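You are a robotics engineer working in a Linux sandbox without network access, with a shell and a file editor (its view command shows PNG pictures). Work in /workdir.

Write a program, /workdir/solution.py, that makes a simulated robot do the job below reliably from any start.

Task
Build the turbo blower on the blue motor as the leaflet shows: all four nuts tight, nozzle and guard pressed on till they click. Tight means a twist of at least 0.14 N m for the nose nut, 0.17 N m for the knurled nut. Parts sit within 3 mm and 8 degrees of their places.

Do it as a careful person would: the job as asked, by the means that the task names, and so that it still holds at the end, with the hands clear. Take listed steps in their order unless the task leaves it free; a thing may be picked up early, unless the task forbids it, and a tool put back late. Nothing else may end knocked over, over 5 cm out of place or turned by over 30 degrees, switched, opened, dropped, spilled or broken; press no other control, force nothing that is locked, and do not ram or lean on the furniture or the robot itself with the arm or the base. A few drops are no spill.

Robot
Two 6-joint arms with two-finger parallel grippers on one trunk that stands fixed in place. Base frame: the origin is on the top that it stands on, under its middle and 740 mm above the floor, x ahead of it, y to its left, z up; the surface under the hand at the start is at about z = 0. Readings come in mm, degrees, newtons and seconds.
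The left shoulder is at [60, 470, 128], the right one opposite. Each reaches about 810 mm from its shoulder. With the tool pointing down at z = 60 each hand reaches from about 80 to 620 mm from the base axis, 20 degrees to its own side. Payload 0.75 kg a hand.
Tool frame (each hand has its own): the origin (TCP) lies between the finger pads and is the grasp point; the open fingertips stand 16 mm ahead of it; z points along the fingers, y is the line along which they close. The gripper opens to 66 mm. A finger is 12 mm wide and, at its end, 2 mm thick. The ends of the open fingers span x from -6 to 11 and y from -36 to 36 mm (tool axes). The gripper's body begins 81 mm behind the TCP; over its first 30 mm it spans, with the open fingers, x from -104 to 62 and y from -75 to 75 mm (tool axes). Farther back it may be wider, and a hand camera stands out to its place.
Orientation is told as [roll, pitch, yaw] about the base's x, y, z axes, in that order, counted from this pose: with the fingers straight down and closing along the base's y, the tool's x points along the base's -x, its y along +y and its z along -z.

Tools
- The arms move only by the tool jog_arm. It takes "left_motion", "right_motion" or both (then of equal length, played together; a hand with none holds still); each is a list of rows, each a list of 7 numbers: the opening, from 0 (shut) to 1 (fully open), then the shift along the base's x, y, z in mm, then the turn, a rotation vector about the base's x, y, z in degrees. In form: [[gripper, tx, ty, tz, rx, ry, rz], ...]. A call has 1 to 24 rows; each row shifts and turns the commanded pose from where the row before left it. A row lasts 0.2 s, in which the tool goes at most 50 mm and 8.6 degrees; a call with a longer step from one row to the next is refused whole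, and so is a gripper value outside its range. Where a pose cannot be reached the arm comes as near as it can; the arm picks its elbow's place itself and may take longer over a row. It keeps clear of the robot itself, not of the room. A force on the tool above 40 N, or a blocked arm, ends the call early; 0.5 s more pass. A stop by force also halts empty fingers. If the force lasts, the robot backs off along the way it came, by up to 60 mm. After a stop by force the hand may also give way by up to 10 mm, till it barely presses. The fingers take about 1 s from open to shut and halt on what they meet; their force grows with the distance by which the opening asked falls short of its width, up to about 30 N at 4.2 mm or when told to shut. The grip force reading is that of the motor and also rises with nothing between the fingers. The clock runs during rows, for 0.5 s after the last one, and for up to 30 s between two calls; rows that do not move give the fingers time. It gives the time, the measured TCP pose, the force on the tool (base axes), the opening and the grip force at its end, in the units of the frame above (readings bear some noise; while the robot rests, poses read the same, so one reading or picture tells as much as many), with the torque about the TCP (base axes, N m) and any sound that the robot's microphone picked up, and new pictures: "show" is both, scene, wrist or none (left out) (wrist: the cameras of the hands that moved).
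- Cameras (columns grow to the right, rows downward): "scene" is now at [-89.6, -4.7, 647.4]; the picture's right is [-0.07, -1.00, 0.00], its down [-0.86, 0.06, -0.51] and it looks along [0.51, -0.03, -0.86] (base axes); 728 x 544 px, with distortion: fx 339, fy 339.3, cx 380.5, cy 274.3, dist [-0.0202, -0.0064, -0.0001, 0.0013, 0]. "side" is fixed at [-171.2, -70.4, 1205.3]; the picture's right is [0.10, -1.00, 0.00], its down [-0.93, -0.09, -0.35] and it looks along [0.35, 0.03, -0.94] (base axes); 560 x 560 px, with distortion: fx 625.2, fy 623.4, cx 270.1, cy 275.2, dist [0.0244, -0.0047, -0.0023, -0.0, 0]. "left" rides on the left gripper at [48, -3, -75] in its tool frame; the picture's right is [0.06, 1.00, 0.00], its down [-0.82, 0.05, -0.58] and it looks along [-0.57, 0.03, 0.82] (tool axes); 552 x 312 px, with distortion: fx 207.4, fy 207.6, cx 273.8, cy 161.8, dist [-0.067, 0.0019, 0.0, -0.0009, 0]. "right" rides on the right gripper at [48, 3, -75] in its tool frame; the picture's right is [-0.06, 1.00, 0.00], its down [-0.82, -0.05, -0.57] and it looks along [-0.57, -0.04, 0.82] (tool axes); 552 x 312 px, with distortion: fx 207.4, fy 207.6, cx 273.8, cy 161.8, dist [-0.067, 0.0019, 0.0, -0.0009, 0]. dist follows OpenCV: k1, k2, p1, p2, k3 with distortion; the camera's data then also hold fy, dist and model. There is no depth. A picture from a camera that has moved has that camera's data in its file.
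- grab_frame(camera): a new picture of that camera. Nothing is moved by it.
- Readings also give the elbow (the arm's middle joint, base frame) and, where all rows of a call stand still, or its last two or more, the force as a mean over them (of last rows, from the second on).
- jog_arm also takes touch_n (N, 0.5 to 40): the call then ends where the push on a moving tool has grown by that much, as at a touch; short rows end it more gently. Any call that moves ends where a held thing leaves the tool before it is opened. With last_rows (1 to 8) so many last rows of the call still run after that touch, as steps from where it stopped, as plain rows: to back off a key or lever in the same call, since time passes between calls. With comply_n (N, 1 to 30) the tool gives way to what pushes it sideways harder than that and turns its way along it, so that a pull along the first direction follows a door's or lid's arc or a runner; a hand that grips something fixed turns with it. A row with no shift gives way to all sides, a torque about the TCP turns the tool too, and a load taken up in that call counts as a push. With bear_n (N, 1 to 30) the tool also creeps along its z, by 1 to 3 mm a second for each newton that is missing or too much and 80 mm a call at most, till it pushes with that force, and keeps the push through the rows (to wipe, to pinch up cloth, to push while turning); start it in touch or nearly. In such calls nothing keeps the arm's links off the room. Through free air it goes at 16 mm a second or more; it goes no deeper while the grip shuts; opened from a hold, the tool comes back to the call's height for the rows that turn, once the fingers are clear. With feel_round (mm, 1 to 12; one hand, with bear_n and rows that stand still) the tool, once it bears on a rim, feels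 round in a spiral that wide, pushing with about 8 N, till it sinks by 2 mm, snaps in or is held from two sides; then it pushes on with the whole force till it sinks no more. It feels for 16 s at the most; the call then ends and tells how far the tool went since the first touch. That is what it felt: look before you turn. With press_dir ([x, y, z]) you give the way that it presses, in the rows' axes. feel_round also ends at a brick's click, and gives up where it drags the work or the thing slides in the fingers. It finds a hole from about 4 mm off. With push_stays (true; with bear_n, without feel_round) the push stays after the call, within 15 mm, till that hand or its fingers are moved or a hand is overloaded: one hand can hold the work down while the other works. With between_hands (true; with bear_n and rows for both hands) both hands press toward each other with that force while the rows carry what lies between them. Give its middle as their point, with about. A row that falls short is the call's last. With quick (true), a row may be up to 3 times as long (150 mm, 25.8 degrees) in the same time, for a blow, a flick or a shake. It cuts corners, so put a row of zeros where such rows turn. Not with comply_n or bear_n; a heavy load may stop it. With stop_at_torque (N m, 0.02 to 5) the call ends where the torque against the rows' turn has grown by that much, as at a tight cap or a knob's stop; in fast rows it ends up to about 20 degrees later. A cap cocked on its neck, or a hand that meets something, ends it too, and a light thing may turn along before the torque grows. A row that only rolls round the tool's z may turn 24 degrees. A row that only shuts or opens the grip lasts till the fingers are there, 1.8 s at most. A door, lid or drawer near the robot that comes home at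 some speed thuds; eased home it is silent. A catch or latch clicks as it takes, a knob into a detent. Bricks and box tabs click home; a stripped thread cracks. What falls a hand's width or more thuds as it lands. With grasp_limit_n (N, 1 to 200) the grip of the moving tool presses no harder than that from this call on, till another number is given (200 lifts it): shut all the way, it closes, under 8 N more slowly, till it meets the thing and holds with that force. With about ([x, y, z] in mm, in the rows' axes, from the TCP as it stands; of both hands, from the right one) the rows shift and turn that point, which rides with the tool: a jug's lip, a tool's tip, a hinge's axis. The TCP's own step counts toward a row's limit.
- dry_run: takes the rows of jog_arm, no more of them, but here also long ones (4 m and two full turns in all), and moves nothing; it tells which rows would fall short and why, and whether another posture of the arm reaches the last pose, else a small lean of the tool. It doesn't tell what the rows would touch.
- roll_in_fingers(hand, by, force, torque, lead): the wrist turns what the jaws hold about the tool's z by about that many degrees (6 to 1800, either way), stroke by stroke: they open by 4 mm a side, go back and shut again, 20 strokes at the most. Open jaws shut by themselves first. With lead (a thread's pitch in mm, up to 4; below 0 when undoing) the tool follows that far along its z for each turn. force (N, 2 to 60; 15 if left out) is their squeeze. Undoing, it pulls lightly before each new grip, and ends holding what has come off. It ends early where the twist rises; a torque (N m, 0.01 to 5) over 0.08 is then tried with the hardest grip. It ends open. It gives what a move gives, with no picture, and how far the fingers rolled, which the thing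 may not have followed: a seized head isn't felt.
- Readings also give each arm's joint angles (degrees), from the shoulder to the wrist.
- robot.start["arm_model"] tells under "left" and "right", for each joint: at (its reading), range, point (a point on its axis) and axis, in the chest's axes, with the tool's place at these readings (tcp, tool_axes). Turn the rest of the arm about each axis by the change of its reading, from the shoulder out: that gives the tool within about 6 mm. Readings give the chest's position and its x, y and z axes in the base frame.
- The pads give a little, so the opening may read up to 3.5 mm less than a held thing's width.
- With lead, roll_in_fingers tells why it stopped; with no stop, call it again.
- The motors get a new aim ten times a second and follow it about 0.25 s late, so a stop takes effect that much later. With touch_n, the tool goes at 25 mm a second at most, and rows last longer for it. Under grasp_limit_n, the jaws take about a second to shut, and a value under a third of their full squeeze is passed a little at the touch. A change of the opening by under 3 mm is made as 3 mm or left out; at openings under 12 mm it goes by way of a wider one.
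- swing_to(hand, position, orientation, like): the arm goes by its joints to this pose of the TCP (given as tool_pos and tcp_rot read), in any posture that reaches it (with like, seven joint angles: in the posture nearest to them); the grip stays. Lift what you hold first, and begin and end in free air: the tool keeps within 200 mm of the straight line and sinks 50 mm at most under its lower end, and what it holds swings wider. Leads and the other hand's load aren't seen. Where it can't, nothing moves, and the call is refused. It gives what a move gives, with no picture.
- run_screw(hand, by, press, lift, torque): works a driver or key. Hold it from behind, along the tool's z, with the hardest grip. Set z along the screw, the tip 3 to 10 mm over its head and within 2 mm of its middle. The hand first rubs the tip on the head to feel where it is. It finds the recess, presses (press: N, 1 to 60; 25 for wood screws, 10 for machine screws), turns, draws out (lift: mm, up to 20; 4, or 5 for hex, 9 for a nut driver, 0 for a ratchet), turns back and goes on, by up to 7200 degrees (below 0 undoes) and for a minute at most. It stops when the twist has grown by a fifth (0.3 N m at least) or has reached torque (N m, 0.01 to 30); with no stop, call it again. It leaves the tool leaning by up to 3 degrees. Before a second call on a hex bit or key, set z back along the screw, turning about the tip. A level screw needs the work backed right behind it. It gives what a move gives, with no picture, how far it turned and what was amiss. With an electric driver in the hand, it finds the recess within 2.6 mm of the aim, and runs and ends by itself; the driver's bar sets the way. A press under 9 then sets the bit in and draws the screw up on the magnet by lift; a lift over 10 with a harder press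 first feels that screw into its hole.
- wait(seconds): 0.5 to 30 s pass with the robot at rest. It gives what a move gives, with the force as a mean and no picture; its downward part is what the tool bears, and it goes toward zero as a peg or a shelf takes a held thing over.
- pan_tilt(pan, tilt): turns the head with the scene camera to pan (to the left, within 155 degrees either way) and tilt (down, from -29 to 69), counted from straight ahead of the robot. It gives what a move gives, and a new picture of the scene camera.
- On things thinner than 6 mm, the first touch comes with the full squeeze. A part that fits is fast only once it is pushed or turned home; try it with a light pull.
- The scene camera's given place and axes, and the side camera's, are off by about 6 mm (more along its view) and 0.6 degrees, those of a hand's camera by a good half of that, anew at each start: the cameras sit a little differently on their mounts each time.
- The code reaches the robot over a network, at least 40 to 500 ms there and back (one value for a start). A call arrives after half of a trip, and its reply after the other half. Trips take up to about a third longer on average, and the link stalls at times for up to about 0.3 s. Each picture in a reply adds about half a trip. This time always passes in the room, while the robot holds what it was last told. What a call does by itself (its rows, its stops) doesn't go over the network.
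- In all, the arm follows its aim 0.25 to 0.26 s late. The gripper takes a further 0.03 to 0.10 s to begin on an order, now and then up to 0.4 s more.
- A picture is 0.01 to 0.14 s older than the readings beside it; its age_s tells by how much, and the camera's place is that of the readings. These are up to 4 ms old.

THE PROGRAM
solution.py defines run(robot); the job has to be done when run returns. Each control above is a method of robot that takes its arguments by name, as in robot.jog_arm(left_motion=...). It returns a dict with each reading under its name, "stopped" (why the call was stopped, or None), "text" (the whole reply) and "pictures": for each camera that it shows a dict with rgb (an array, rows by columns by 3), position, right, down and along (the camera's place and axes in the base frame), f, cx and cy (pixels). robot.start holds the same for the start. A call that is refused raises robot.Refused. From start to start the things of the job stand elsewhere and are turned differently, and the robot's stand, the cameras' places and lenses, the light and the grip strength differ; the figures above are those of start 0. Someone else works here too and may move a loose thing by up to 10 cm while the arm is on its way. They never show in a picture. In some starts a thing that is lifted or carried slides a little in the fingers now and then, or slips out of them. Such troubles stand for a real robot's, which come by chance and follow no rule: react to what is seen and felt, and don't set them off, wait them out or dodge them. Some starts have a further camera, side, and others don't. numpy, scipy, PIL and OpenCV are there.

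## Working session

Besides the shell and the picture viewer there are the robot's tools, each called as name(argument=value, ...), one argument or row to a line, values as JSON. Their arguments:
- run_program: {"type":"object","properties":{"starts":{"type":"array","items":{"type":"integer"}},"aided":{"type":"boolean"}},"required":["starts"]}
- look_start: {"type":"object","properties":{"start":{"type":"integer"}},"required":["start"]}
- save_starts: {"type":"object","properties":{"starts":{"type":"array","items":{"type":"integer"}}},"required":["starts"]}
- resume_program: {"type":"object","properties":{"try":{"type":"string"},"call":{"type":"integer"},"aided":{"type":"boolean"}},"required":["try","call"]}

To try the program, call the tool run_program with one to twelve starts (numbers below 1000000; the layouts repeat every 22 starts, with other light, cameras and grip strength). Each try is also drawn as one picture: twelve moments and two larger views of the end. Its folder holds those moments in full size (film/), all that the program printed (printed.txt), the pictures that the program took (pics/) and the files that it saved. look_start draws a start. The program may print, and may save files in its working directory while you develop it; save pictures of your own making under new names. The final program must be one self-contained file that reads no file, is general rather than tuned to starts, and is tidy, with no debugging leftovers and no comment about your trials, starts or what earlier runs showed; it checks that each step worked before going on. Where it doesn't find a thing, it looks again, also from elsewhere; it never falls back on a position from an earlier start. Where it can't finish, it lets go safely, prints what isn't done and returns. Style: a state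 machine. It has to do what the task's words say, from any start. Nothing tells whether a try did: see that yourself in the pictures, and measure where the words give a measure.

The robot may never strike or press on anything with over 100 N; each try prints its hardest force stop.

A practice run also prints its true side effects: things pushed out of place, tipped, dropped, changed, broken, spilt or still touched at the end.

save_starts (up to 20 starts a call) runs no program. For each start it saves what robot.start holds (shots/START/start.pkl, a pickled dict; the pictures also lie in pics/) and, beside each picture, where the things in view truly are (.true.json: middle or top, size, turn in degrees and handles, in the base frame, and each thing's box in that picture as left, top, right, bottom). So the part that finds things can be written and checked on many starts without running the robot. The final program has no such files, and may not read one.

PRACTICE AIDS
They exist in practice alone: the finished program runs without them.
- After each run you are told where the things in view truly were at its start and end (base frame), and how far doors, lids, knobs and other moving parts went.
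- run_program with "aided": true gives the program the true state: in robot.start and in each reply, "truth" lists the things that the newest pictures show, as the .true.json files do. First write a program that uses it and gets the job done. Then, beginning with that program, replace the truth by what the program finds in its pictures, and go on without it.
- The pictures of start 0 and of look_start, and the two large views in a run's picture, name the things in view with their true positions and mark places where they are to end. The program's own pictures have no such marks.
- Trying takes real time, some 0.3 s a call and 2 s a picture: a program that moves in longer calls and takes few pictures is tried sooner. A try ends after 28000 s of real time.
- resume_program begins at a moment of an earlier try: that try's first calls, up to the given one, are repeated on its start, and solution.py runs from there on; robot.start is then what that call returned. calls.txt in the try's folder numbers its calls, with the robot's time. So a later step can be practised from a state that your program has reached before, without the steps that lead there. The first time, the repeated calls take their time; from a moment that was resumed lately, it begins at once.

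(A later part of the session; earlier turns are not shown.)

```bash
cd /workdir && cat src/b_vision.py src/c_shapes.py src/d_parts.py
```

```text
# ---------------------------------------------------------------- pictures and edge fitting

BRIGHT, DARK, ORANGE, BRASS, GREY, ANY = range(6)  # what is higher inside an edge than outside
CUE_STEP = np.array([0.10, 0.10, 0.025, 0.018, 0.012, 0.0])  # the least step of each cue that counts


def cues(colour):
    r, g, b = colour[..., 0], colour[..., 1], colour[..., 2]
    total = r + g + b + 0.12
    light = np.log(np.maximum(total, 0.05))
    return np.stack([light, -light, (r - g) / total, (0.5 * (r + g) - b) / total, (r - g) / total, 0 * r], -1)


def sample(image, pixels):
    flat = np.clip(pixels.reshape(-1, 2), -9, 9999).astype(np.float32)
    count = len(flat)
    flat = np.concatenate([flat, np.zeros((-count % 256 or 256, 2), np.float32)]).reshape(-1, 256, 2)
    values = cv2.remap(image, flat, None, cv2.INTER_CUBIC, borderMode=cv2.BORDER_REPLICATE)
    return values.reshape(-1, *image.shape[2:])[:count].reshape(*pixels.shape[:-1], *image.shape[2:])


class Paint(enum.IntEnum):
    BENCH, HIDDEN, SILVER, BLACK, RED, ORANGE, BRASS, YELLOW = range(8)


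def paints(colour):
    """Each pixel's paint, told by how its hue and brightness differ from those of the green bench."""
    colour = cv2.GaussianBlur(colour, (0, 0), 0.6)
    r, g, b = np.moveaxis(colour, -1, 0)
    green = (g > 1.12 * r) & (g > 1.02 * b) & (g > 0.2)
    bench = np.median(colour[green], 0) if green.sum() > 400 else np.array([0.47, 0.61, 0.53])
    r, light, b = np.moveaxis(np.log((colour + 0.03) / (bench + 0.03)), -1, 0)
    strength, hue = np.hypot(r - light, b - light), np.degrees(np.arctan2(b - light, r - light))
    bright = light > 0.25
    even = cv2.morphologyEx(light, cv2.MORPH_GRADIENT, np.ones((9, 9))) < 0.2
    rules = {Paint.RED: (strength > 0.45) & (hue > -8) & (hue < 14),
             Paint.ORANGE: (strength > 0.42) & (hue < 0) & (hue > np.where(light < -0.6, -54, -36)) & ~bright,
             Paint.YELLOW: (strength > 0.65) & (hue < -55) & (hue > -110) & (light > -0.5),
             Paint.BRASS: (strength > np.where(bright, 0.2, 0.26)) & (hue < np.where(bright, -8, -24)) & (hue > -110),
             Paint.BENCH: (strength < np.select([(hue < -24) | (hue > 100), even], [0.27, 0.22], 0.15)) & (light > -0.85),
             Paint.SILVER: light > -0.2}
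    return np.select(list(rules.values()), list(rules), Paint.BLACK).astype(np.uint8)


class View:
    """A picture with its lens, the camera's pose in the base frame and a mask of covered pixels."""

    def __init__(self, picture):
        self.colour = picture["rgb"].astype(np.float32) / 255
        self.focal = np.array([picture["f"], picture.get("fy", picture["f"])], float)
        self.centre = np.array([picture["cx"], picture["cy"]], float)
        self.dist = np.array(picture.get("dist", np.zeros(5)), float)
        u, _, vt = np.linalg.svd(np.array([picture["right"], picture["down"], picture["along"]], float).T)
        self.pose = pose(u @ vt, picture["position"])
        self.covered = np.zeros(self.colour.shape[:2], np.uint8)

    def lens(self, points):
        depth = np.maximum(points[..., 2], 1e-3)
        x, y = np.clip(points[..., 0] / depth, -6, 6), np.clip(points[..., 1] / depth, -6, 6)
        k1, k2, p1, p2, k3 = self.dist
        r = np.minimum(x * x + y * y, 4.3)
        gain = 1 + r * (k1 + r * (k2 + r * k3))
        bent = np.stack([x * gain + 2 * p1 * x * y + p2 * (r + 2 * x * x),
                         y * gain + 2 * p2 * x * y + p1 * (r + 2 * y * y)], -1)
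        return self.centre + self.focal * bent

    def pixels(self, points):
        return self.lens(carry(inv(self.pose), points))

    def scale(self, points):
        """Pixels a millimetre at these points."""
        return self.focal[0] / np.maximum((points - self.pose[:3, 3]) @ self.pose[:3, 2], 1)

    def rays(self, pixels):
        matrix = np.array([[self.focal[0], 0, self.centre[0]], [0, self.focal[1], self.centre[1]], [0, 0, 1]])
        flat = cv2.undistortPoints(np.asarray(pixels, float).reshape(-1, 1, 2), matrix, self.dist)[:, 0]
        return unit(np.c_[flat, np.ones(len(flat))]) @ self.pose[:3, :3].T

    def on_level(self, pixels, height):
        rays = self.rays(pixels)
        return self.pose[:3, 3] + rays * ((height - self.pose[2, 3]) / np.minimum(rays[:, 2], -1e-3))[:, None]

    def shows(self, pixels, covered=None):
        covered = self.covered if covered is None else covered
        rows, columns = covered.shape
        u, v = np.rint(pixels[..., 0]).astype(int), np.rint(pixels[..., 1]).astype(int)
        inside = (u >= 2) & (u < columns - 2) & (v >= 2) & (v < rows - 2)
        return inside & (covered[np.clip(v, 0, rows - 1), np.clip(u, 0, columns - 1)] == 0)

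    def cover(self, hulls, margin=2, onto=None):
        """The mask with the outlines of these convex point sets (base frame) added."""
        mask = (self.covered if onto is None else onto).copy()
        for points in hulls:
            local = carry(inv(self.pose), points)
            local = local[local[:, 2] > 5]
            if len(local) > 2:
                outline = cv2.convexHull(np.rint(self.lens(local)).astype(np.int32))
                cv2.fillConvexPoly(mask, outline, 1)
                if margin:
                    cv2.polylines(mask, [outline], True, 1, 2 * margin + 1)
        return mask


class Edges:
    """Points on a thing's visible edges, with the way along each edge, the way out of it and its cue."""

    def __init__(self, points, along, out, cue):
        self.points = np.reshape(points, (-1, 3))
        self.along = np.broadcast_to(along, self.points.shape)
        self.out = np.broadcast_to(out, self.points.shape)
        self.cue = np.broadcast_to(cue, len(self.points)).astype(int)

    def __getitem__(self, keep):
        return Edges(self.points[keep], self.along[keep], self.out[keep], self.cue[keep])

    def moved(self, frame):
        return Edges(carry(frame, self.points), self.along @ frame[:3, :3].T, self.out @ frame[:3, :3].T, self.cue)

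    @staticmethod
    def join(parts):
        return Edges(*(np.concatenate([getattr(p, name) for p in parts]) for name in ("points", "along", "out", "cue")))

    @staticmethod
    def circle(radius, height, cue, step=2.0):
        out = spokes(np.linspace(0, 360, int(np.clip(2 * np.pi * radius / step, 14, 110)), endpoint=False))
        return Edges(radius * out + height * UP, np.cross(UP, out), out, cue)

    @staticmethod
    def line(a, b, out, cue, step=2.0):
        a, b = np.asarray(a, float), np.asarray(b, float)
        count = max(1, int(round(norm(b - a) / step)) - 1)
        return Edges(a + np.outer(np.arange(1, count + 1) / (count + 1), b - a), unit(b - a), out, cue)

    def in_picture(self, view, to_camera):
        """Pixels of the points and the unit normals there, pointing out."""
        at = view.lens(carry(to_camera, self.points))
        along = unit(view.lens(carry(to_camera, self.points + 0.1 * self.along)) - at)
        normal = np.stack([along[:, 1], -along[:, 0]], -1)
        outward = view.lens(carry(to_camera, self.points + 0.1 * self.out)) - at
        return at, normal * np.where((outward * normal).sum(1) < 0, -1, 1)[:, None]


def find_steps(view, at, normal, cue, reach):
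    """Along each normal, the offset of the best colour step that has the right cue, and whether there is one."""
    offsets = np.arange(-reach - 1.5, reach + 1.51, 0.5)
    colours = sample(view.colour, at[:, None] + normal[:, None] * offsets[:, None])
    rows = np.arange(len(at))
    level = cues(colours)[rows, :, cue]
    size = norm(colours[:, 4:] - colours[:, :-4])
    offsets = offsets[2:-2]
    fits = (level[:, :-4] - level[:, 4:] >= CUE_STEP[cue][:, None])[:, 1:-1]
    peak = fits & (size[:, 1:-1] >= size[:, :-2]) & (size[:, 1:-1] >= size[:, 2:]) & (size[:, 1:-1] > 0.04)
    worth = peak * np.sqrt(size[:, 1:-1]) * np.exp(-0.5 * (offsets[1:-1] / reach) ** 2)
    best = worth.argmax(1) + 1
    before, top, after = size[rows, best - 1], size[rows, best], size[rows, best + 1]
    between = np.clip(0.5 * (before - after) / np.minimum(before - 2 * top + after, -1e-6), -1, 1)
    return offsets[best] + 0.5 * between, peak.any(1)


class Fit:
    """A shape's pose in the base frame as one picture has it, and how well its edges were met."""

    def __init__(self, frame, share=0.0, count=0, seen=0.0, information=None):
        self.pose, self.share, self.count, self.seen, self.information = frame, share, count, seen, information


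def spread_about(axes, frame, deviations):
    """Deviations along and about some axes (a pose), as a spread for a shape that has this pose."""
    relative = inv(frame) @ axes
    rotation, lever = relative[:3, :3], np.radians(np.cross(relative[:3, 3], relative[:3, :3].T).T)
    return np.block([[rotation, lever], [0 * rotation, rotation]]) * deviations


def fit_shape(view, shape, guess, spread, reaches=(4, 3, 2, 1.5), covered=None, start=None):
    """Move a shape from a guess onto its edges. spread: how far it may be off along and about its own axes."""
    spread = np.asarray(spread, float)
    spread = np.diag(spread) if spread.ndim == 1 else spread
    prior = inv(view.pose) @ guess
    x = np.zeros(spread.shape[1])
    if start is not None:
        x = np.linalg.lstsq(spread, untwist(inv(guess) @ start), rcond=None)[0]
    for reach in reaches:
        to_camera = prior @ twist(spread @ x)
        edges = shape.edges(inv(to_camera)[:3, 3])
        at, normal = edges.in_picture(view, to_camera)
        visible = view.shows(at, covered)
        if visible.sum() < 6:
            return Fit(guess)
        edges, at, normal = edges[visible], at[visible], normal[visible]
        offset, found = find_steps(view, at, normal, edges.cue, reach)
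        slope = np.array([((view.lens(carry(prior @ twist(spread @ (x + 1e-3 * e)), edges.points)) - at)
                           * normal).sum(1) for e in np.eye(len(x))]).T / 1e-3
        step = np.zeros(len(x))
        for width in np.linspace(reach, 0.3 * reach, 4):
            weight = found / (1 + ((offset - slope @ step) / width) ** 2) ** 2 / 0.6 ** 2
            information = slope.T @ (slope * weight[:, None])
            step = np.linalg.solve(information + np.eye(len(x)), slope.T @ (weight * offset) - x)
        x += step
    met = found & (np.abs(offset - slope @ step) < 0.8)
    return Fit(guess @ twist(spread @ x), met.mean(), met.sum(), visible.mean(), information)


def edge_scores(view, edges, frames, covered=None):
    """For each of many poses of the same edges, how much of them the picture shows (-1 to 1)."""
    local = inv(view.pose) @ frames
    points = np.stack([edges.points, edges.points + 0.1 * edges.along, edges.points + 0.1 * edges.out])
    at, ahead, outside = view.lens(np.einsum("fij,knj->kfni", local[:, :3, :3], points) + local[:, None, :3, 3])
    along = unit(ahead - at)
    normal = np.stack([along[..., 1], -along[..., 0]], -1)
    normal *= np.where(((outside - at) * normal).sum(-1) < 0, -1.4, 1.4)[..., None]
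    pick = np.broadcast_to(edges.cue[None, :, None], (*at.shape[:2], 1))
    step = np.take_along_axis(cues(sample(view.colour, at - normal)) - cues(sample(view.colour, at + normal)), pick, 2)
    value = np.clip(step[..., 0] / (4 * CUE_STEP[edges.cue] + 1e-6), -1, 1)
    visible = view.shows(at, covered) & (edges.cue != ANY)
    return (value * visible).sum(1) / np.maximum(visible.sum(1), 0.4 * len(edges.points))


# ---------------------------------------------------------------- shapes

class Turned:
    """A solid of revolution about z. profile: its closed section as (radius, height), counter-clockwise.
    rims: (radius, height, cue) of its sharp circles. flanks: (index in the profile, cue) of its outline's sides."""

    def __init__(self, profile, rims, flanks=(), step=1.6):
        self.profile = np.array(profile, float)
        self.flanks, self.step = flanks, step
        self.rims = Edges.join([Edges.circle(r, z, cue, step) for r, z, cue, *_ in rims])
        self.rim_outline_only = np.concatenate(
            [np.full(len(Edges.circle(r, z, cue, step).points), bool(only)) for r, z, cue, *only in rims])

    def hides(self, points, eye):
        """Which points (in the shape's frame) the solid hides from the eye."""
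        way = eye - points
        (r0, z0), (r1, z1) = self.profile.T, np.roll(self.profile, -1, 0).T
        dr, dz = r1 - r0, np.where(np.abs(z1 - z0) < 1e-3, 1e-3, z1 - z0)
        base = r0 + (points[:, 2:] - z0) * dr / dz
        gain = way[:, 2:] * dr / dz
        a = (way[:, :2] ** 2).sum(1)[:, None] - gain ** 2
        b = (points[:, :2] * way[:, :2]).sum(1)[:, None] - base * gain
        c = (points[:, :2] ** 2).sum(1)[:, None] - base ** 2
        square = b * b - a * c
        root = np.sqrt(np.maximum(square, 0))
        hidden = np.zeros(len(points), bool)
        for sign in (-1, 1):
            t = (sign * root - b) / np.where(np.abs(a) < 1e-9, 1e-9, a)
            share = (points[:, 2:] + t * way[:, 2:] - z0) / dz
            hidden |= ((square > 0) & (t * norm(way)[:, None] > 0.7) & (t < 1) & (share >= 0) & (share <= 1)).any(1)
        return hidden

    def edges(self, eye):
        rims = self.rims
        behind = rims.points + 0.4 * rims.out + 60 * unit(rims.points - eye)
        parts = [rims[~(self.rim_outline_only & self.hides(behind, eye))]]
        for index, cue in self.flanks:
            (r0, z0), (r1, z1) = self.profile[index], self.profile[index + 1]
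            cosine = (r0 + (eye[2] - z0) * (r1 - r0) / (z1 - z0)) / max(norm(eye[:2]), 1e-6)
            if abs(cosine) < 0.9:
                for out in spokes(bearing_of(eye) + np.degrees(np.arccos(cosine)) * np.array([-1, 1])):
                    parts.append(Edges.line(r0 * out + z0 * UP, r1 * out + z1 * UP, out, cue, self.step))
        edges = Edges.join(parts)
        return edges[~self.hides(edges.points + 0.15 * edges.out * (edges.cue != DARK)[:, None], eye)]


class Prism:
    """A convex outline (counter-clockwise) drawn up along z. A face that is seen almost edge-on counts as hidden."""

    def __init__(self, outline, bottom, top, cue):
        self.low = np.c_[outline, np.full(len(outline), bottom)]
        self.high = np.c_[outline, np.full(len(outline), top)]
        self.normals = unit(np.cross(np.roll(self.low, -1, 0) - self.low, UP))
        self.cue = cue

    def edges(self, eye):
        facing = (unit(eye - self.low) * self.normals).sum(1) > 0.07
        parts = []
        for i, normal in enumerate(self.normals):
            for corners, cap in ((self.high, UP), (self.low, -UP)):
                a, b = corners[i], corners[(i + 1) % len(corners)]
                seen = int(facing[i]) + int(unit(eye - corners[0]) @ cap > 0.07)
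                if seen:
                    step = np.clip(norm(b - a) / 6, 0.5, 2)
                    parts.append(Edges.line(a, b, normal + cap, self.cue if seen == 1 else ANY, step))
            if facing[i] != facing[i - 1]:
                parts.append(Edges.line(self.low[i], self.high[i], normal + self.normals[i - 1], self.cue, 2.5))
        return Edges.join(parts)


class Drawing:
    """Edges that look the same from everywhere."""

    def __init__(self, edges):
        self.fixed = edges

    def edges(self, eye):
        return self.fixed


class Group:
    """Several shapes at their poses; the turned ones hide the others."""

    def __init__(self, members):
        self.members = members

    def edges(self, eye):
        parts = []
        for shape, frame in self.members:
            edges = shape.edges(carry(inv(frame), eye)).moved(frame)
            for other, other_frame in self.members:
                if other is not shape and isinstance(other, Turned) and len(edges.points):
                    back = inv(other_frame)
                    edges = edges[~other.hides(carry(back, edges.points), carry(back, eye))]
            parts.append(edges)
        return Edges.join(parts)


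def outline_edges(outline, cue, step=2.5):
    corners = np.c_[outline, np.zeros(len(outline))]
    return Edges.join([Edges.line(a, b, np.cross(b - a, UP), cue, step) for a, b in zip(corners, np.roll(corners, -1, 0))])


def wedge(half_length, thin, wide, blunt, shoulder):
    return np.array([(-half_length, -thin), (shoulder, -wide), (half_length, -blunt),
                     (half_length, blunt), (shoulder, wide), (-half_length, thin)])
# ---------------------------------------------------------------- the motor and its parts

PLATE_HEIGHT, PLATE_RADIUS, RECESS_RADIUS = 82.5, 92.8, 31.8
SHAFT_STEP, SHAFT_TOP, STUD_TOP, SLOT_DEPTH = 3.2, 72.5, 53.0, 6.5  # over and under the plate's top
CASING_SEAT, LUG_TOP, INLET_TOP = 1.5, 38.0, 70.0
STUDS = [shift(*80 * spokes(angle)) for angle in (35, 140, -75)]
SLOTS = [pose(rz(13 + i * 360 / 7)) @ pose(rz(60), (52, 0, 0)) for i in range(7)]
SLOT_EDGES = Edges.join([outline_edges(wedge(15.3, 1.85, 4.9, 3, 12), DARK).moved(slot) for slot in SLOTS])
PLATE = Drawing(Edges.join([SLOT_EDGES, Edges.circle(PLATE_RADIUS, 0, GREY, 4), Edges.circle(RECESS_RADIUS, 0, ANY, 3)]))

UPRIGHT, LYING, FLIPPED = np.eye(3), ry(90), ry(180)


def drum(radius, bottom, top, top_radius=None):
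    ring = spokes(np.linspace(0, 360, 12 if radius < 15 else 24, endpoint=False))
    return np.concatenate([radius * ring + bottom * UP, (top_radius or radius) * ring + top * UP])


def block(x, y, z):
    return np.array([(a, b, c) for a in x for b in y for c in z], float)


class Kind:
    """A sort of part, with its origin in the middle of its underside.
    hulls: convex pieces of it; the fingers close on the first, where it is `width` wide, at the height `tips`.
    rests: the ways it can lie on the bench. Either end of a reversible part may be its top."""

    def __init__(self, name, paint, shape, hulls, width, tips, rests=(UPRIGHT,), reversible=False, round_=True):
        self.name, self.paint, self.shape, self.hulls = name, paint, shape, hulls
        self.width, self.tips, self.rests, self.reversible, self.round = width, tips, rests, reversible, round_
        self.points = np.concatenate(hulls)
        self.height, self.radius = self.points[:, 2].max(), norm(self.points[:, :2]).max()
        self.middle = 0.5 * self.height * UP

    def resting(self, rotation, x=0.0, y=0.0):
        """The pose in which it lies on the bench, so turned, with its middle over x, y."""
        middle = rotation @ self.middle
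        return pose(rotation, (x - middle[0], y - middle[1], -(self.points @ rotation[2]).min()))


def tube(radius, bore, height, cue, bottom=0.0):
    return Turned([(bore, bottom), (radius, bottom), (radius, height), (bore, height)],
                  [(radius, height, ANY), (radius, bottom, cue), (bore, height, DARK), (bore, bottom, DARK)], [(1, cue)])


def casing_shape():
    body = Turned([(24.6, 21), (69.9, 0), (69.9, 20.6), (58, 42), (28, 42), (28, INLET_TOP), (24.6, INLET_TOP)],
                  [(28, INLET_TOP, ANY), (24.6, INLET_TOP, DARK), (69.9, 20.6, GREY, True)], step=2.5)
    lug = Turned([(4.5, 0), (10, 0), (10, LUG_TOP), (4.5, LUG_TOP)], [(10, LUG_TOP, ANY), (4.5, LUG_TOP, DARK)])
    return Group([(body, np.eye(4))] + [(lug, stud) for stud in STUDS])


def nose_shape():
    dome = [(9.7 * np.cos(a), 11.5 + 14.9 * np.sin(a)) for a in np.radians([25, 50, 70, 90])]
    return Turned([(3.5, 0), (9.95, 0), (9.95, 12.5)] + dome + [(0, 12), (3.5, 12)], [(9.95, 0, ORANGE, True), (3.5, 0, DARK)],
                  [(i, ORANGE) for i in range(1, 6)], 1.2)


VANE_SHAPE, SEATED_VANE_SHAPE = (Prism(wedge(15, 1.55, 4.3, 3, 12.2), bottom, 23.6, ORANGE) for bottom in (0, SLOT_DEPTH))

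BEARING = Kind("foil bearing", Paint.BRASS, tube(13, 6.4, 22, BRASS), [drum(13, 0, 22)], 26, 14,
               (UPRIGHT, LYING), reversible=True)
COLLAR = Kind("thrust collar", Paint.BLACK,
              Turned([(6.4, 0), (18, 0), (18, 5.2), (10.9, 5.2), (10.9, 15.6), (6.4, 15.6)],
                     [(18, 0, DARK), (18, 5.2, ANY), (10.9, 15.6, ANY), (10.9, 5.2, ANY), (6.4, 15.6, DARK)], [(1, DARK)]),
              [drum(11, 5, 15.6), drum(18, 0, 5.2)], 22, 8.5)
VANE = Kind("diffuser vane", Paint.ORANGE, VANE_SHAPE, [np.concatenate([VANE_SHAPE.low, VANE_SHAPE.high])], 8, 12,
            (UPRIGHT, ry(-6) @ rx(90)), reversible=True, round_=False)
IMPELLER = Kind("impeller", Paint.SILVER,
                Turned([(3.7, 0), (36.2, 0), (36.2, 4.4), (7, 20), (7, 44.6), (3.7, 44.6)],
                       [(36.2, 4.4, GREY), (3.7, 44.6, DARK), (7, 44.6, ANY)]),
                [drum(7, 30, 44.6), drum(36.2, 0, 5), drum(36, 5, 32, 22)], 14, 36.5)
SLEEVE = Kind("spacer sleeve", Paint.SILVER, tube(8, 3.65, 14.6, ANY), [drum(8, 0, 14.6)], 16, 6.5,
              (UPRIGHT, LYING), reversible=True)
NOSE_NUT = Kind("nose nut", Paint.RED, nose_shape(), [np.concatenate([drum(10, 0, 15), drum(7.5, 21, 26.3, 2)])], 20, 6.5,
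                (UPRIGHT, LYING))
CASING = Kind("scroll casing", Paint.SILVER, casing_shape(),
              [drum(28, 42, INLET_TOP), drum(70, 0, 21), drum(66, 21, 44, 54), block((-88, 5), (-66, -41), (22, 48))]
              + [carry(stud, drum(10, 0, LUG_TOP)) for stud in STUDS], 56, 49, round_=False)
KNURLED_NUT = Kind("knurled nut", Paint.BRASS, tube(11.75, 4.05, 17.7, BRASS, 4.8), [drum(11.8, 4.8, 17.7), drum(8, 0, 4.8)],
                   23.5, 9.5, (UPRIGHT, LYING))
NOZZLE = Kind("nozzle", Paint.BLACK,
              Turned([(21.6, 0), (24, 0), (24, 9.5), (28.1, 9.5), (29.7, 35), (26.7, 35)],
                     [(29.7, 35, DARK, True), (26.7, 35, DARK), (28.1, 9.5, DARK, True), (21.6, 0.3, ANY)]),
              [drum(28, 9, 35, 29.7), drum(24, 0, 9)], 58, 22)
GUARD = Kind("guard", Paint.YELLOW,
             Turned([(0, 0), (33, 0), (33, 9), (7.5, 9), (7.5, 23.6), (0, 23.6)],
                    [(33, 0, BRASS), (33, 9, BRASS, True), (7.5, 23.6, ANY)], [(1, BRASS)]),
             [drum(7.5, 9, 23.6), drum(33, 0, 9)], 15, 13)
KINDS = [BEARING, COLLAR, VANE, IMPELLER, SLEEVE, NOSE_NUT, CASING, KNURLED_NUT, NOZZLE, GUARD]


class Thing:
    """A part somewhere in the base frame, resting on a level. clarity: how well it was seen, in pixels a millimetre."""

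    def __init__(self, kind, frame, level=0.0):
        self.kind, self.pose, self.level = kind, frame, level
        self.clarity, self.moves, self.failed_grips = 0.0, 0, []

    @property
    def middle(self):
        return carry(self.pose, self.kind.middle)

    @property
    def hulls(self):
        return [carry(self.pose, hull) for hull in self.kind.hulls]

    @property
    def upright(self):
        return self.pose[2, 2] > 0.9
```

```bash
cd /workdir && cat src/h_plan.py src/k_look.py
```

```text
# ---------------------------------------------------------------- the leaflet's steps, and how to hold each part

def tipped(back, height, tilt, yaw=0.0, aside=0.0):
    """A vane's pose in its slot's frame: its thin end drawn back from the slot's, at this height and tipped down."""
    return shift(back - 15, aside, height) @ pose(rz(yaw) @ ry(-tilt)) @ shift(15)


class Step:
    """One part to fit. seats: its poses on the motor, of which any free one will do. It first meets the motor
    `entry` mm above its seat, and the fingers can bring it down to `lowest` mm above it."""

    def __init__(self, kind, seats, entry, lowest=0.0, twist_needed=0.0, clicks=False):
        self.kind, self.seats, self.entry, self.lowest = kind, seats, entry, lowest
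        self.twist_needed, self.clicks = twist_needed, clicks
        self.lead_in = tipped(11, entry + 5, 8) if kind is VANE else shift(z=entry + 5)


def on_shaft(kind, height, **options):
    return Step(kind, [shift(z=height)], SHAFT_TOP - height, **options)


NUT_SEAT, NOZZLE_SEAT, GUARD_SEAT = CASING_SEAT + np.array([LUG_TOP, INLET_TOP - 9, INLET_TOP + 19])
STEPS = ([on_shaft(BEARING, -34.5, lowest=6), on_shaft(COLLAR, -12.5)]
         + [Step(VANE, [slot @ shift(z=-SLOT_DEPTH) for slot in SLOTS], SLOT_DEPTH)] * 7
         + [on_shaft(IMPELLER, SHAFT_STEP), on_shaft(SLEEVE, 48), on_shaft(NOSE_NUT, 62.8, twist_needed=0.14),
            on_shaft(CASING, CASING_SEAT)]
         + [Step(KNURLED_NUT, [stud @ shift(z=NUT_SEAT) for stud in STUDS], STUD_TOP - NUT_SEAT, twist_needed=0.17)] * 3
         + [Step(NOZZLE, [shift(z=NOZZLE_SEAT)], 9, clicks=True), Step(GUARD, [shift(z=GUARD_SEAT)], 7, clicks=True)])
BACK_OFF = 55.0
TURNS = np.array([pose(rz(angle)) for angle in range(0, 360, 15)])


class Grips:
    """The ways to hold a kind of part, as the tool's poses in its frame. The tool comes from one of its sides,
    slanting about the line along which the fingers close, and in a tight place also rolled."""

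    def __init__(self, kind):
        nut = kind in (NOSE_NUT, KNURLED_NUT)
        sides = [a + b for a in range(0, 360, 90) for b in (-20, 0, 20)] if kind is VANE else range(0, 360, 15)
        steepest = 140 if len(kind.rests) > 1 else 50
        slants = sorted([*range(-steepest, steepest + 1, 10), -5, 5])
        rolls = (-24, -12, 0, 12, 24) if kind.width < 40 else (0,)
        self.side, self.slant, self.roll = np.reshape(np.meshgrid(sides, slants, rolls), (3, -1))
        askew = np.abs(wrap(4 * self.side) / 4) * (kind is VANE)
        self.lengthwise = (kind is VANE) & (np.abs(np.sin(np.radians(self.side))) > 0.7)
        self.widths = np.where(self.lengthwise, 30, kind.width + askew / 5)
        self.plain = (self.roll == 0) & (askew == 0)
        self.fitting = self.plain & ~self.lengthwise & (np.abs(self.slant) <= (10 if nut or kind in (NOZZLE, GUARD) else 40))
        self.risk = (self.roll / 12) ** 2 + askew / 10 * (1 + 3 * self.lengthwise) + self.lengthwise
        wide = kind.points[norm(kind.points[:, :2]) > self.widths.max() / 2 + 3]
        shelf = SLOT_DEPTH + 3.5 if kind is VANE else wide[:, 2].max() + 3.5 if len(wide) else -9
        dip = 5 * np.abs(np.sin(np.radians(self.slant))) + kind.width / 2 * np.abs(np.sin(np.radians(self.roll)))
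        self.tools = np.tile(np.eye(4), (len(self.side), 1, 1))
        self.tools[:, :3, :3] = about(2, self.side) @ about(1, self.slant) @ about(0, self.roll) @ DOWN
        self.tools[:, 0, 3] = 5 * (kind is VANE) * ~self.lengthwise  # by its thick end, which is the last to go into a slot
        self.tools[:, 2, 3] = np.maximum(kind.tips + 2, shelf + dip)
        self.risk[self.tools[:, 2, 3] > kind.height - 2] = np.inf
        self.tools = self.tools @ shift(0 if nut else -3, 0, -14)


GRIPS = {kind: Grips(kind) for kind in KINDS}


def opening_for(width):
    return min(width + 12, FULL_OPENING)


def tilt_of(tools):
    return np.degrees(np.arccos(np.clip(-tools[..., 2, 2], -1, 1)))


def remoteness(tools, other):
    """How far poses are from another, a degree counting as a millimetre."""
    cosine = ((tools[..., :3, :3] * other[:3, :3]).sum((-1, -2)) - 1) / 2
    return norm(tools[..., :3, 3] - other[:3, 3]) + np.degrees(np.arccos(np.clip(cosine, -1, 1)))


def tightness(gap):
    return np.where(gap > 0.8, 4 * np.clip(1 - gap / 9, 0, 1) ** 2, np.inf)


def kept_above(tools, width, level):
    """The same poses, raised as far as needed to keep the fingertips' corners just over a level."""
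    corners = block((-1.6, 8.5), (-width / 2 - 1, width / 2 + 1), (16,))
    tools = tools.copy()
    tools[..., 2, 3] += np.maximum(level + 0.2 - placed(tools, corners)[..., 2].min(-1), 0)
    return tools


def reach_costs(arm, solids, tools, opening, outside=None):
    """How awkward it is to work in each of these poses and to come straight from a pose outside; infinite if impossible."""
    outside = tools @ shift(z=-BACK_OFF) if outside is None else outside
    costs = np.where(tilt_of(tools) < 62, (tilt_of(tools) / 35) ** 2, np.inf)
    away = lambda share: (tools + share * (outside - tools))[np.isfinite(costs)]
    for share, weight in ((0, 1), (1, 0.5)):
        if np.isfinite(costs).any():
            costs[np.isfinite(costs)] += weight * arm.strain(away(share))
    gap = np.min([gaps(solids, away(share), hand_balls(opening)) for share in (0, 0.15, 0.35, 0.6, 1)], 0)
    costs[np.isfinite(costs)] += tightness(gap)
    return costs


def stances(kind, frame):
    """The poses that describe a part as it lies: a reversible one may count either end as its top."""
    other = frame @ pose(rx(180), kind.height * UP)
    return [stance for stance in (frame, other)[:1 + kind.reversible] if stance[2, 2] > -0.7]


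def squared(kind, hold):
    """The pose in the fingers of a part that has turned till it lies flat against their pads."""
    across = hold[1, :3]
    flat = unit(across * (1, 1, 0)) if kind is not VANE else np.sign(across) * (np.abs(across) == np.abs(across).max())
    axis = hold[:3, :3] @ unit(np.cross(flat, across))
    return shift(*FINGERTIPS) @ pose(turn(axis * angle_between(flat, across))) @ shift(*-FINGERTIPS) @ hold


class Choice:
    """An arm, its tool's pose and the part's pose that goes with it."""

    def __init__(self, cost=np.inf, arm=None, tool=None, part=None, width=0.0, seat=None):
        self.cost, self.arm, self.tool, self.part, self.width, self.seat = cost, arm, tool, part, width, seat

    def __lt__(self, other):
        return self.cost < other.cost


class Planner:
    """Chooses how to take a loose part, and where to put it: into a seat, or onto the bench to be taken anew."""

    def __init__(self, arms, room, step, seats, thing):
        self.arms, self.step, self.kind, self.thing = arms, step, step.kind, thing
        self.solids = room.solids(without=thing)
        self.seats = [(seat, room.motor @ seat) for seat in seats]
        self.grips = grips = GRIPS[self.kind]
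        self.fitting = {arm: np.full(len(grips.tools), np.inf) for arm in arms}
        for arm, fitting in self.fitting.items():
            fitting[grips.fitting] = np.min([self.seat_costs(arm, frame, grips.tools[grips.fitting])
                                             for _, frame in self.seats], 0)
            for slant in set(grips.slant) if self.kind.round else ():
                fitting[grips.fitting & (grips.slant == slant)] = fitting[grips.slant == slant].min()
        self.detour = min(fitting.min() for fitting in self.fitting.values()) + 2 + 2 * thing.moves

    def seat_costs(self, arm, parts, tools):
        """parts: poses of the seated part; tools: poses of the tool in the part's frame."""
        lift = max(self.step.lowest, 9 - self.kind.tips - self.step.seats[0][2, 3])
        return 2 * reach_costs(arm, self.solids, shift(z=lift) @ parts @ tools, self.kind.width + 3,
                               shift(z=7) @ parts @ self.step.lead_in @ tools)

    def grip(self, frame, level, plain):
        grips, choices = self.grips, [Choice()]
        standing = (tilt_of(grips.tools) / 35) ** 2 + tightness(gaps([], grips.tools, hand_balls(30)))
        standing = np.where(tilt_of(grips.tools) < 62, standing, 9).clip(0, 9)
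        for arm, stance, width in itertools.product(self.arms, stances(self.kind, frame), set(grips.widths)):
            tools = stance @ grips.tools
            even = np.abs(tools[:, 2, 1]) < np.sin(np.radians(np.abs(grips.roll) + 9))
            these = np.flatnonzero((grips.widths == width) & even & (grips.plain if plain else ~grips.plain))
            tools = kept_above(tools[these], width, level)
            costs = (reach_costs(arm, self.solids, tools, opening_for(width))
                     + (grips.risk + np.minimum(self.fitting[arm], self.detour + standing))[these])
            if self.kind is VANE and stance[2, 2] < 0.7:
                costs += (tilt_of(tools) / 22) ** 2  # slanted fingertips get little of its thin end
            tools, costs = tools[np.isfinite(costs)], costs[np.isfinite(costs)]
            if len(costs):
                costs += self.drawbacks(arm, tools, carry(stance, self.kind.middle))
                choices.append(Choice(costs.min(), arm, tools[costs.argmin()], stance, width))
        return min(choices)

    def drawbacks(self, arm, tools, middle):
        """For each grip: that the part is out of sight on the way in, that the hand is elsewhere, that it has failed."""
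        outside = tools @ shift(z=-BACK_OFF)
        unseen = sight_gaps(self.solids, middle, (outside @ arm.mount)[:, :3, 3]) < min(self.kind.radius / 2, 6)
        elsewhere = np.minimum(remoteness(outside, arm.aimed) / 60, 0.7)
        failed = sum(remoteness(tools, tool) < 25 for tool in self.thing.failed_grips)
        return 2.5 * unseen + elsewhere + 1.5 * failed

    def take(self):
        choice = self.grip(self.thing.pose, self.thing.level, True)
        return choice if choice.cost < self.detour + 1 else min(choice, self.grip(self.thing.pose, self.thing.level, False))

    def into_seat(self, arm, hold):
        choices = [Choice()]
        slant = tilt_of(inv(hold))
        lengthwise = self.kind is VANE and abs(hold[1, 0]) > 0.5
        if slant < (14 if self.step.twist_needed or self.step.clicks else 46) and not lengthwise:
            for seat, frame in self.seats:
                parts = frame @ (TURNS if self.kind.round else TURNS[:1])
                costs = self.seat_costs(arm, parts, inv(hold))
                choices.append(Choice(costs.min(), arm, parts[costs.argmin()] @ inv(hold), parts[costs.argmin()], seat=seat))
        return min(choices)

    def free_spots(self, arm):
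        """Places on the bench with room for the part and the fingers, well apart, the most handy first."""
        spots = grid_of(450, 15) + (300, 0, 0)
        spots = spots[(spots[:, 0] > 60) & (spots[:, 0] < 460)]
        room = distances(self.solids, spots[:, None] + np.outer((5, 40, 75), UP)).min((1, 2)) - self.kind.radius
        spots, room = spots[room > 12], room[room > 12]
        far = {other: norm(spots[:, :2] - SHOULDERS[other.side][:2]) for other in self.arms}
        stretch = {other: np.clip((d - 430) / 110, 0, None) ** 2 + np.clip((280 - d) / 60, 0, None) ** 2
                   for other, d in far.items()}
        worry = (stretch[arm] + np.min([stretch[other] + min(self.fitting[other].min(), 20) for other in self.arms], 0)
                 + 4 * np.clip(1 - room / 80, 0, 1) ** 2 + norm(spots - arm.tool[:3, 3]) / 600)
        chosen = []
        for spot in spots[np.argsort(worry)]:
            if all(norm(spot - other) > 45 for other in chosen):
                chosen.append(spot)
                yield spot

    def onto_bench(self, arm, hold, width):
        choices = [Choice()]
        for number, spot in enumerate(self.free_spots(arm)):
            for rest in self.kind.rests:
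                parts = shift(*spot) @ TURNS @ self.kind.resting(rest)
                if self.kind.round and rest is not UPRIGHT:
                    parts = parts @ pose(rz(bearing_of(-hold[1, :2]) + 90))
                    parts = np.concatenate([parts, parts @ pose(rz(180))])
                tools = parts @ inv(hold)
                costs = reach_costs(arm, self.solids, tools, opening_for(width))
                for i in np.argsort(costs)[:1 if self.kind.round and rest is UPRIGHT else 6]:
                    if np.isfinite(costs[i]):
                        choices.append(Choice(costs[i] + self.grip(parts[i], 0, True).cost, arm, tools[i], parts[i]))
                if np.isfinite(min(choices).cost):
                    break
            if number >= (2 if np.isfinite(min(choices).cost) else 12):
                break
        return min(choices)

    def put(self, arm, hold, width, trusted):
        choice = self.into_seat(arm, hold) if trusted else Choice()
        if choice.cost > self.detour + 0.5:
            aside = self.onto_bench(arm, hold, width)
            aside.cost += 2 + 2 * self.thing.moves
            choice = min(choice, aside)
        return choice
# ---------------------------------------------------------------- a close look at one part

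def sharpen(view, kind, frame, doubt, covered=None):
    """Fit a part that rests on a level, within so many mm of a guess."""
    turning = not kind.round or frame[2, 2] < 0.9
    middle = shift(*carry(frame, kind.middle))
    starts = []
    for yaw in (-12, -6, 0, 6, 12) if turning else (0,):
        turned = middle @ pose(rz(yaw)) @ inv(middle) @ frame
        edges = kind.shape.edges(carry(inv(turned), view.pose[:3, 3]))
        frames = shifted(turned, grid_of(doubt, 1.0))
        scores = edge_scores(view, edges[::len(edges.points) // 70 + 1], frames, covered)
        starts.append((scores.max(), frames[scores.argmax()]))
    start = max(starts, key=lambda entry: entry[0])[1]
    spread = spread_about(shift(*carry(start, kind.middle)), start, (2, 2, 0.8, 0.3, 0.3, 6 if turning else 0.01))
    return fit_shape(view, kind.shape, start, spread, (4, 3, 2, 1.5, 1.5), covered)


def examine(view, paint, thing, covered):
    """Of all that a thing may be, and all the ways it may lie, the kind and the fit that a close picture bears out best."""
    pixel, reach = view.pixels(thing.middle), int(doubt_of(thing) * view.scale(thing.middle))
    score, frame = best_cover(view, paint, thing.kind, thing.pose, reach)
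    guesses = [(score * (1 if thing.kind is VANE else 1.08), thing.kind, frame)]
    for kind in (BEARING, KNURLED_NUT) if thing.kind.paint is Paint.BRASS else (thing.kind,):
        for rest in kind.rests:
            score, frame = covers(view, paint, kind, rest, pixel, reach, thing.level)[0]
            guesses.append((score, kind, frame))
            if kind is VANE:
                middle = shift(*carry(frame, kind.middle))
                score, frame = best_cover(view, paint, kind, middle @ pose(rz(180)) @ inv(middle) @ frame, 6)
                guesses.append((score, kind, frame))
    most = max(score for score, _, _ in guesses)
    fits = [(score / most if most > 9 else 0, kind, sharpen(view, kind, frame, 3, covered)) for score, kind, frame in guesses]
    return max(fits, key=lambda entry: entry[0] + entry[2].share)[1:]


def fit_displaced(view, shape, guess, axes, tight, loose, covered):
    """Fit a part that should be within the tight deviations (along and about these axes) but may be within the loose."""
    spread = spread_about(axes, guess, tight)
    near = fit_shape(view, shape, guess, spread, (5, 4, 3, 2, 1.5, 1.5), covered)
    spread = spread_about(axes, guess, loose)
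    steps = np.random.default_rng(0).uniform(-1.6, 1.6, (1500, 6)) * loose
    frames = np.tile(np.eye(4), (len(steps), 1, 1))
    frames[:, :3, :3], frames[:, :3, 3] = Rotation.from_rotvec(steps[:, 3:], degrees=True).as_matrix(), steps[:, :3]
    frames = axes @ frames @ inv(axes) @ guess
    edges = shape.edges(carry(inv(guess), view.pose[:3, 3]))
    scores = edge_scores(view, edges[::len(edges.points) // 70 + 1], frames, covered)
    far = max((fit_shape(view, shape, guess, spread, (5, 4, 3, 2, 1.5, 1.5), covered, start)
               for start in (near.pose, *frames[np.argsort(-scores)[:2]])), key=lambda fit: fit.share)
    best = far if near.share < 0.45 and far.share > near.share + 0.2 else near
    best.both = near, far
    return best


def in_hand(view, kind, hold):
    """Fit a part that the fingers hold; they hide nothing of what lies between them."""
    guess = view.tool @ hold
    between = view.cover([carry(guess, kind.hulls[0])], 3, onto=0 * view.covered)
    return fit_displaced(view, kind.shape, guess, view.tool @ shift(3, 0, 14), np.array([1, 0.5, 0.5, 0.7, 0.7, 2]),
                         np.array([3, 0.6, 3.5, 1.2, 8, 3]), view.covered & ~between)


def on_motor(view, kind, seat):
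    """Fit a part that was left in its seat."""
    loose = (3, 1.5, 3, 4, 6, 5) if kind is VANE else (0.7, 0.7, 5, 1, 1, 1)
    shape = SEATED_VANE_SHAPE if kind is VANE else kind.shape
    return fit_displaced(view, shape, seat, seat, np.array([0.6, 0.6, 0.5, 0.6, 0.6, 1]), np.array(loose), view.covered)
```

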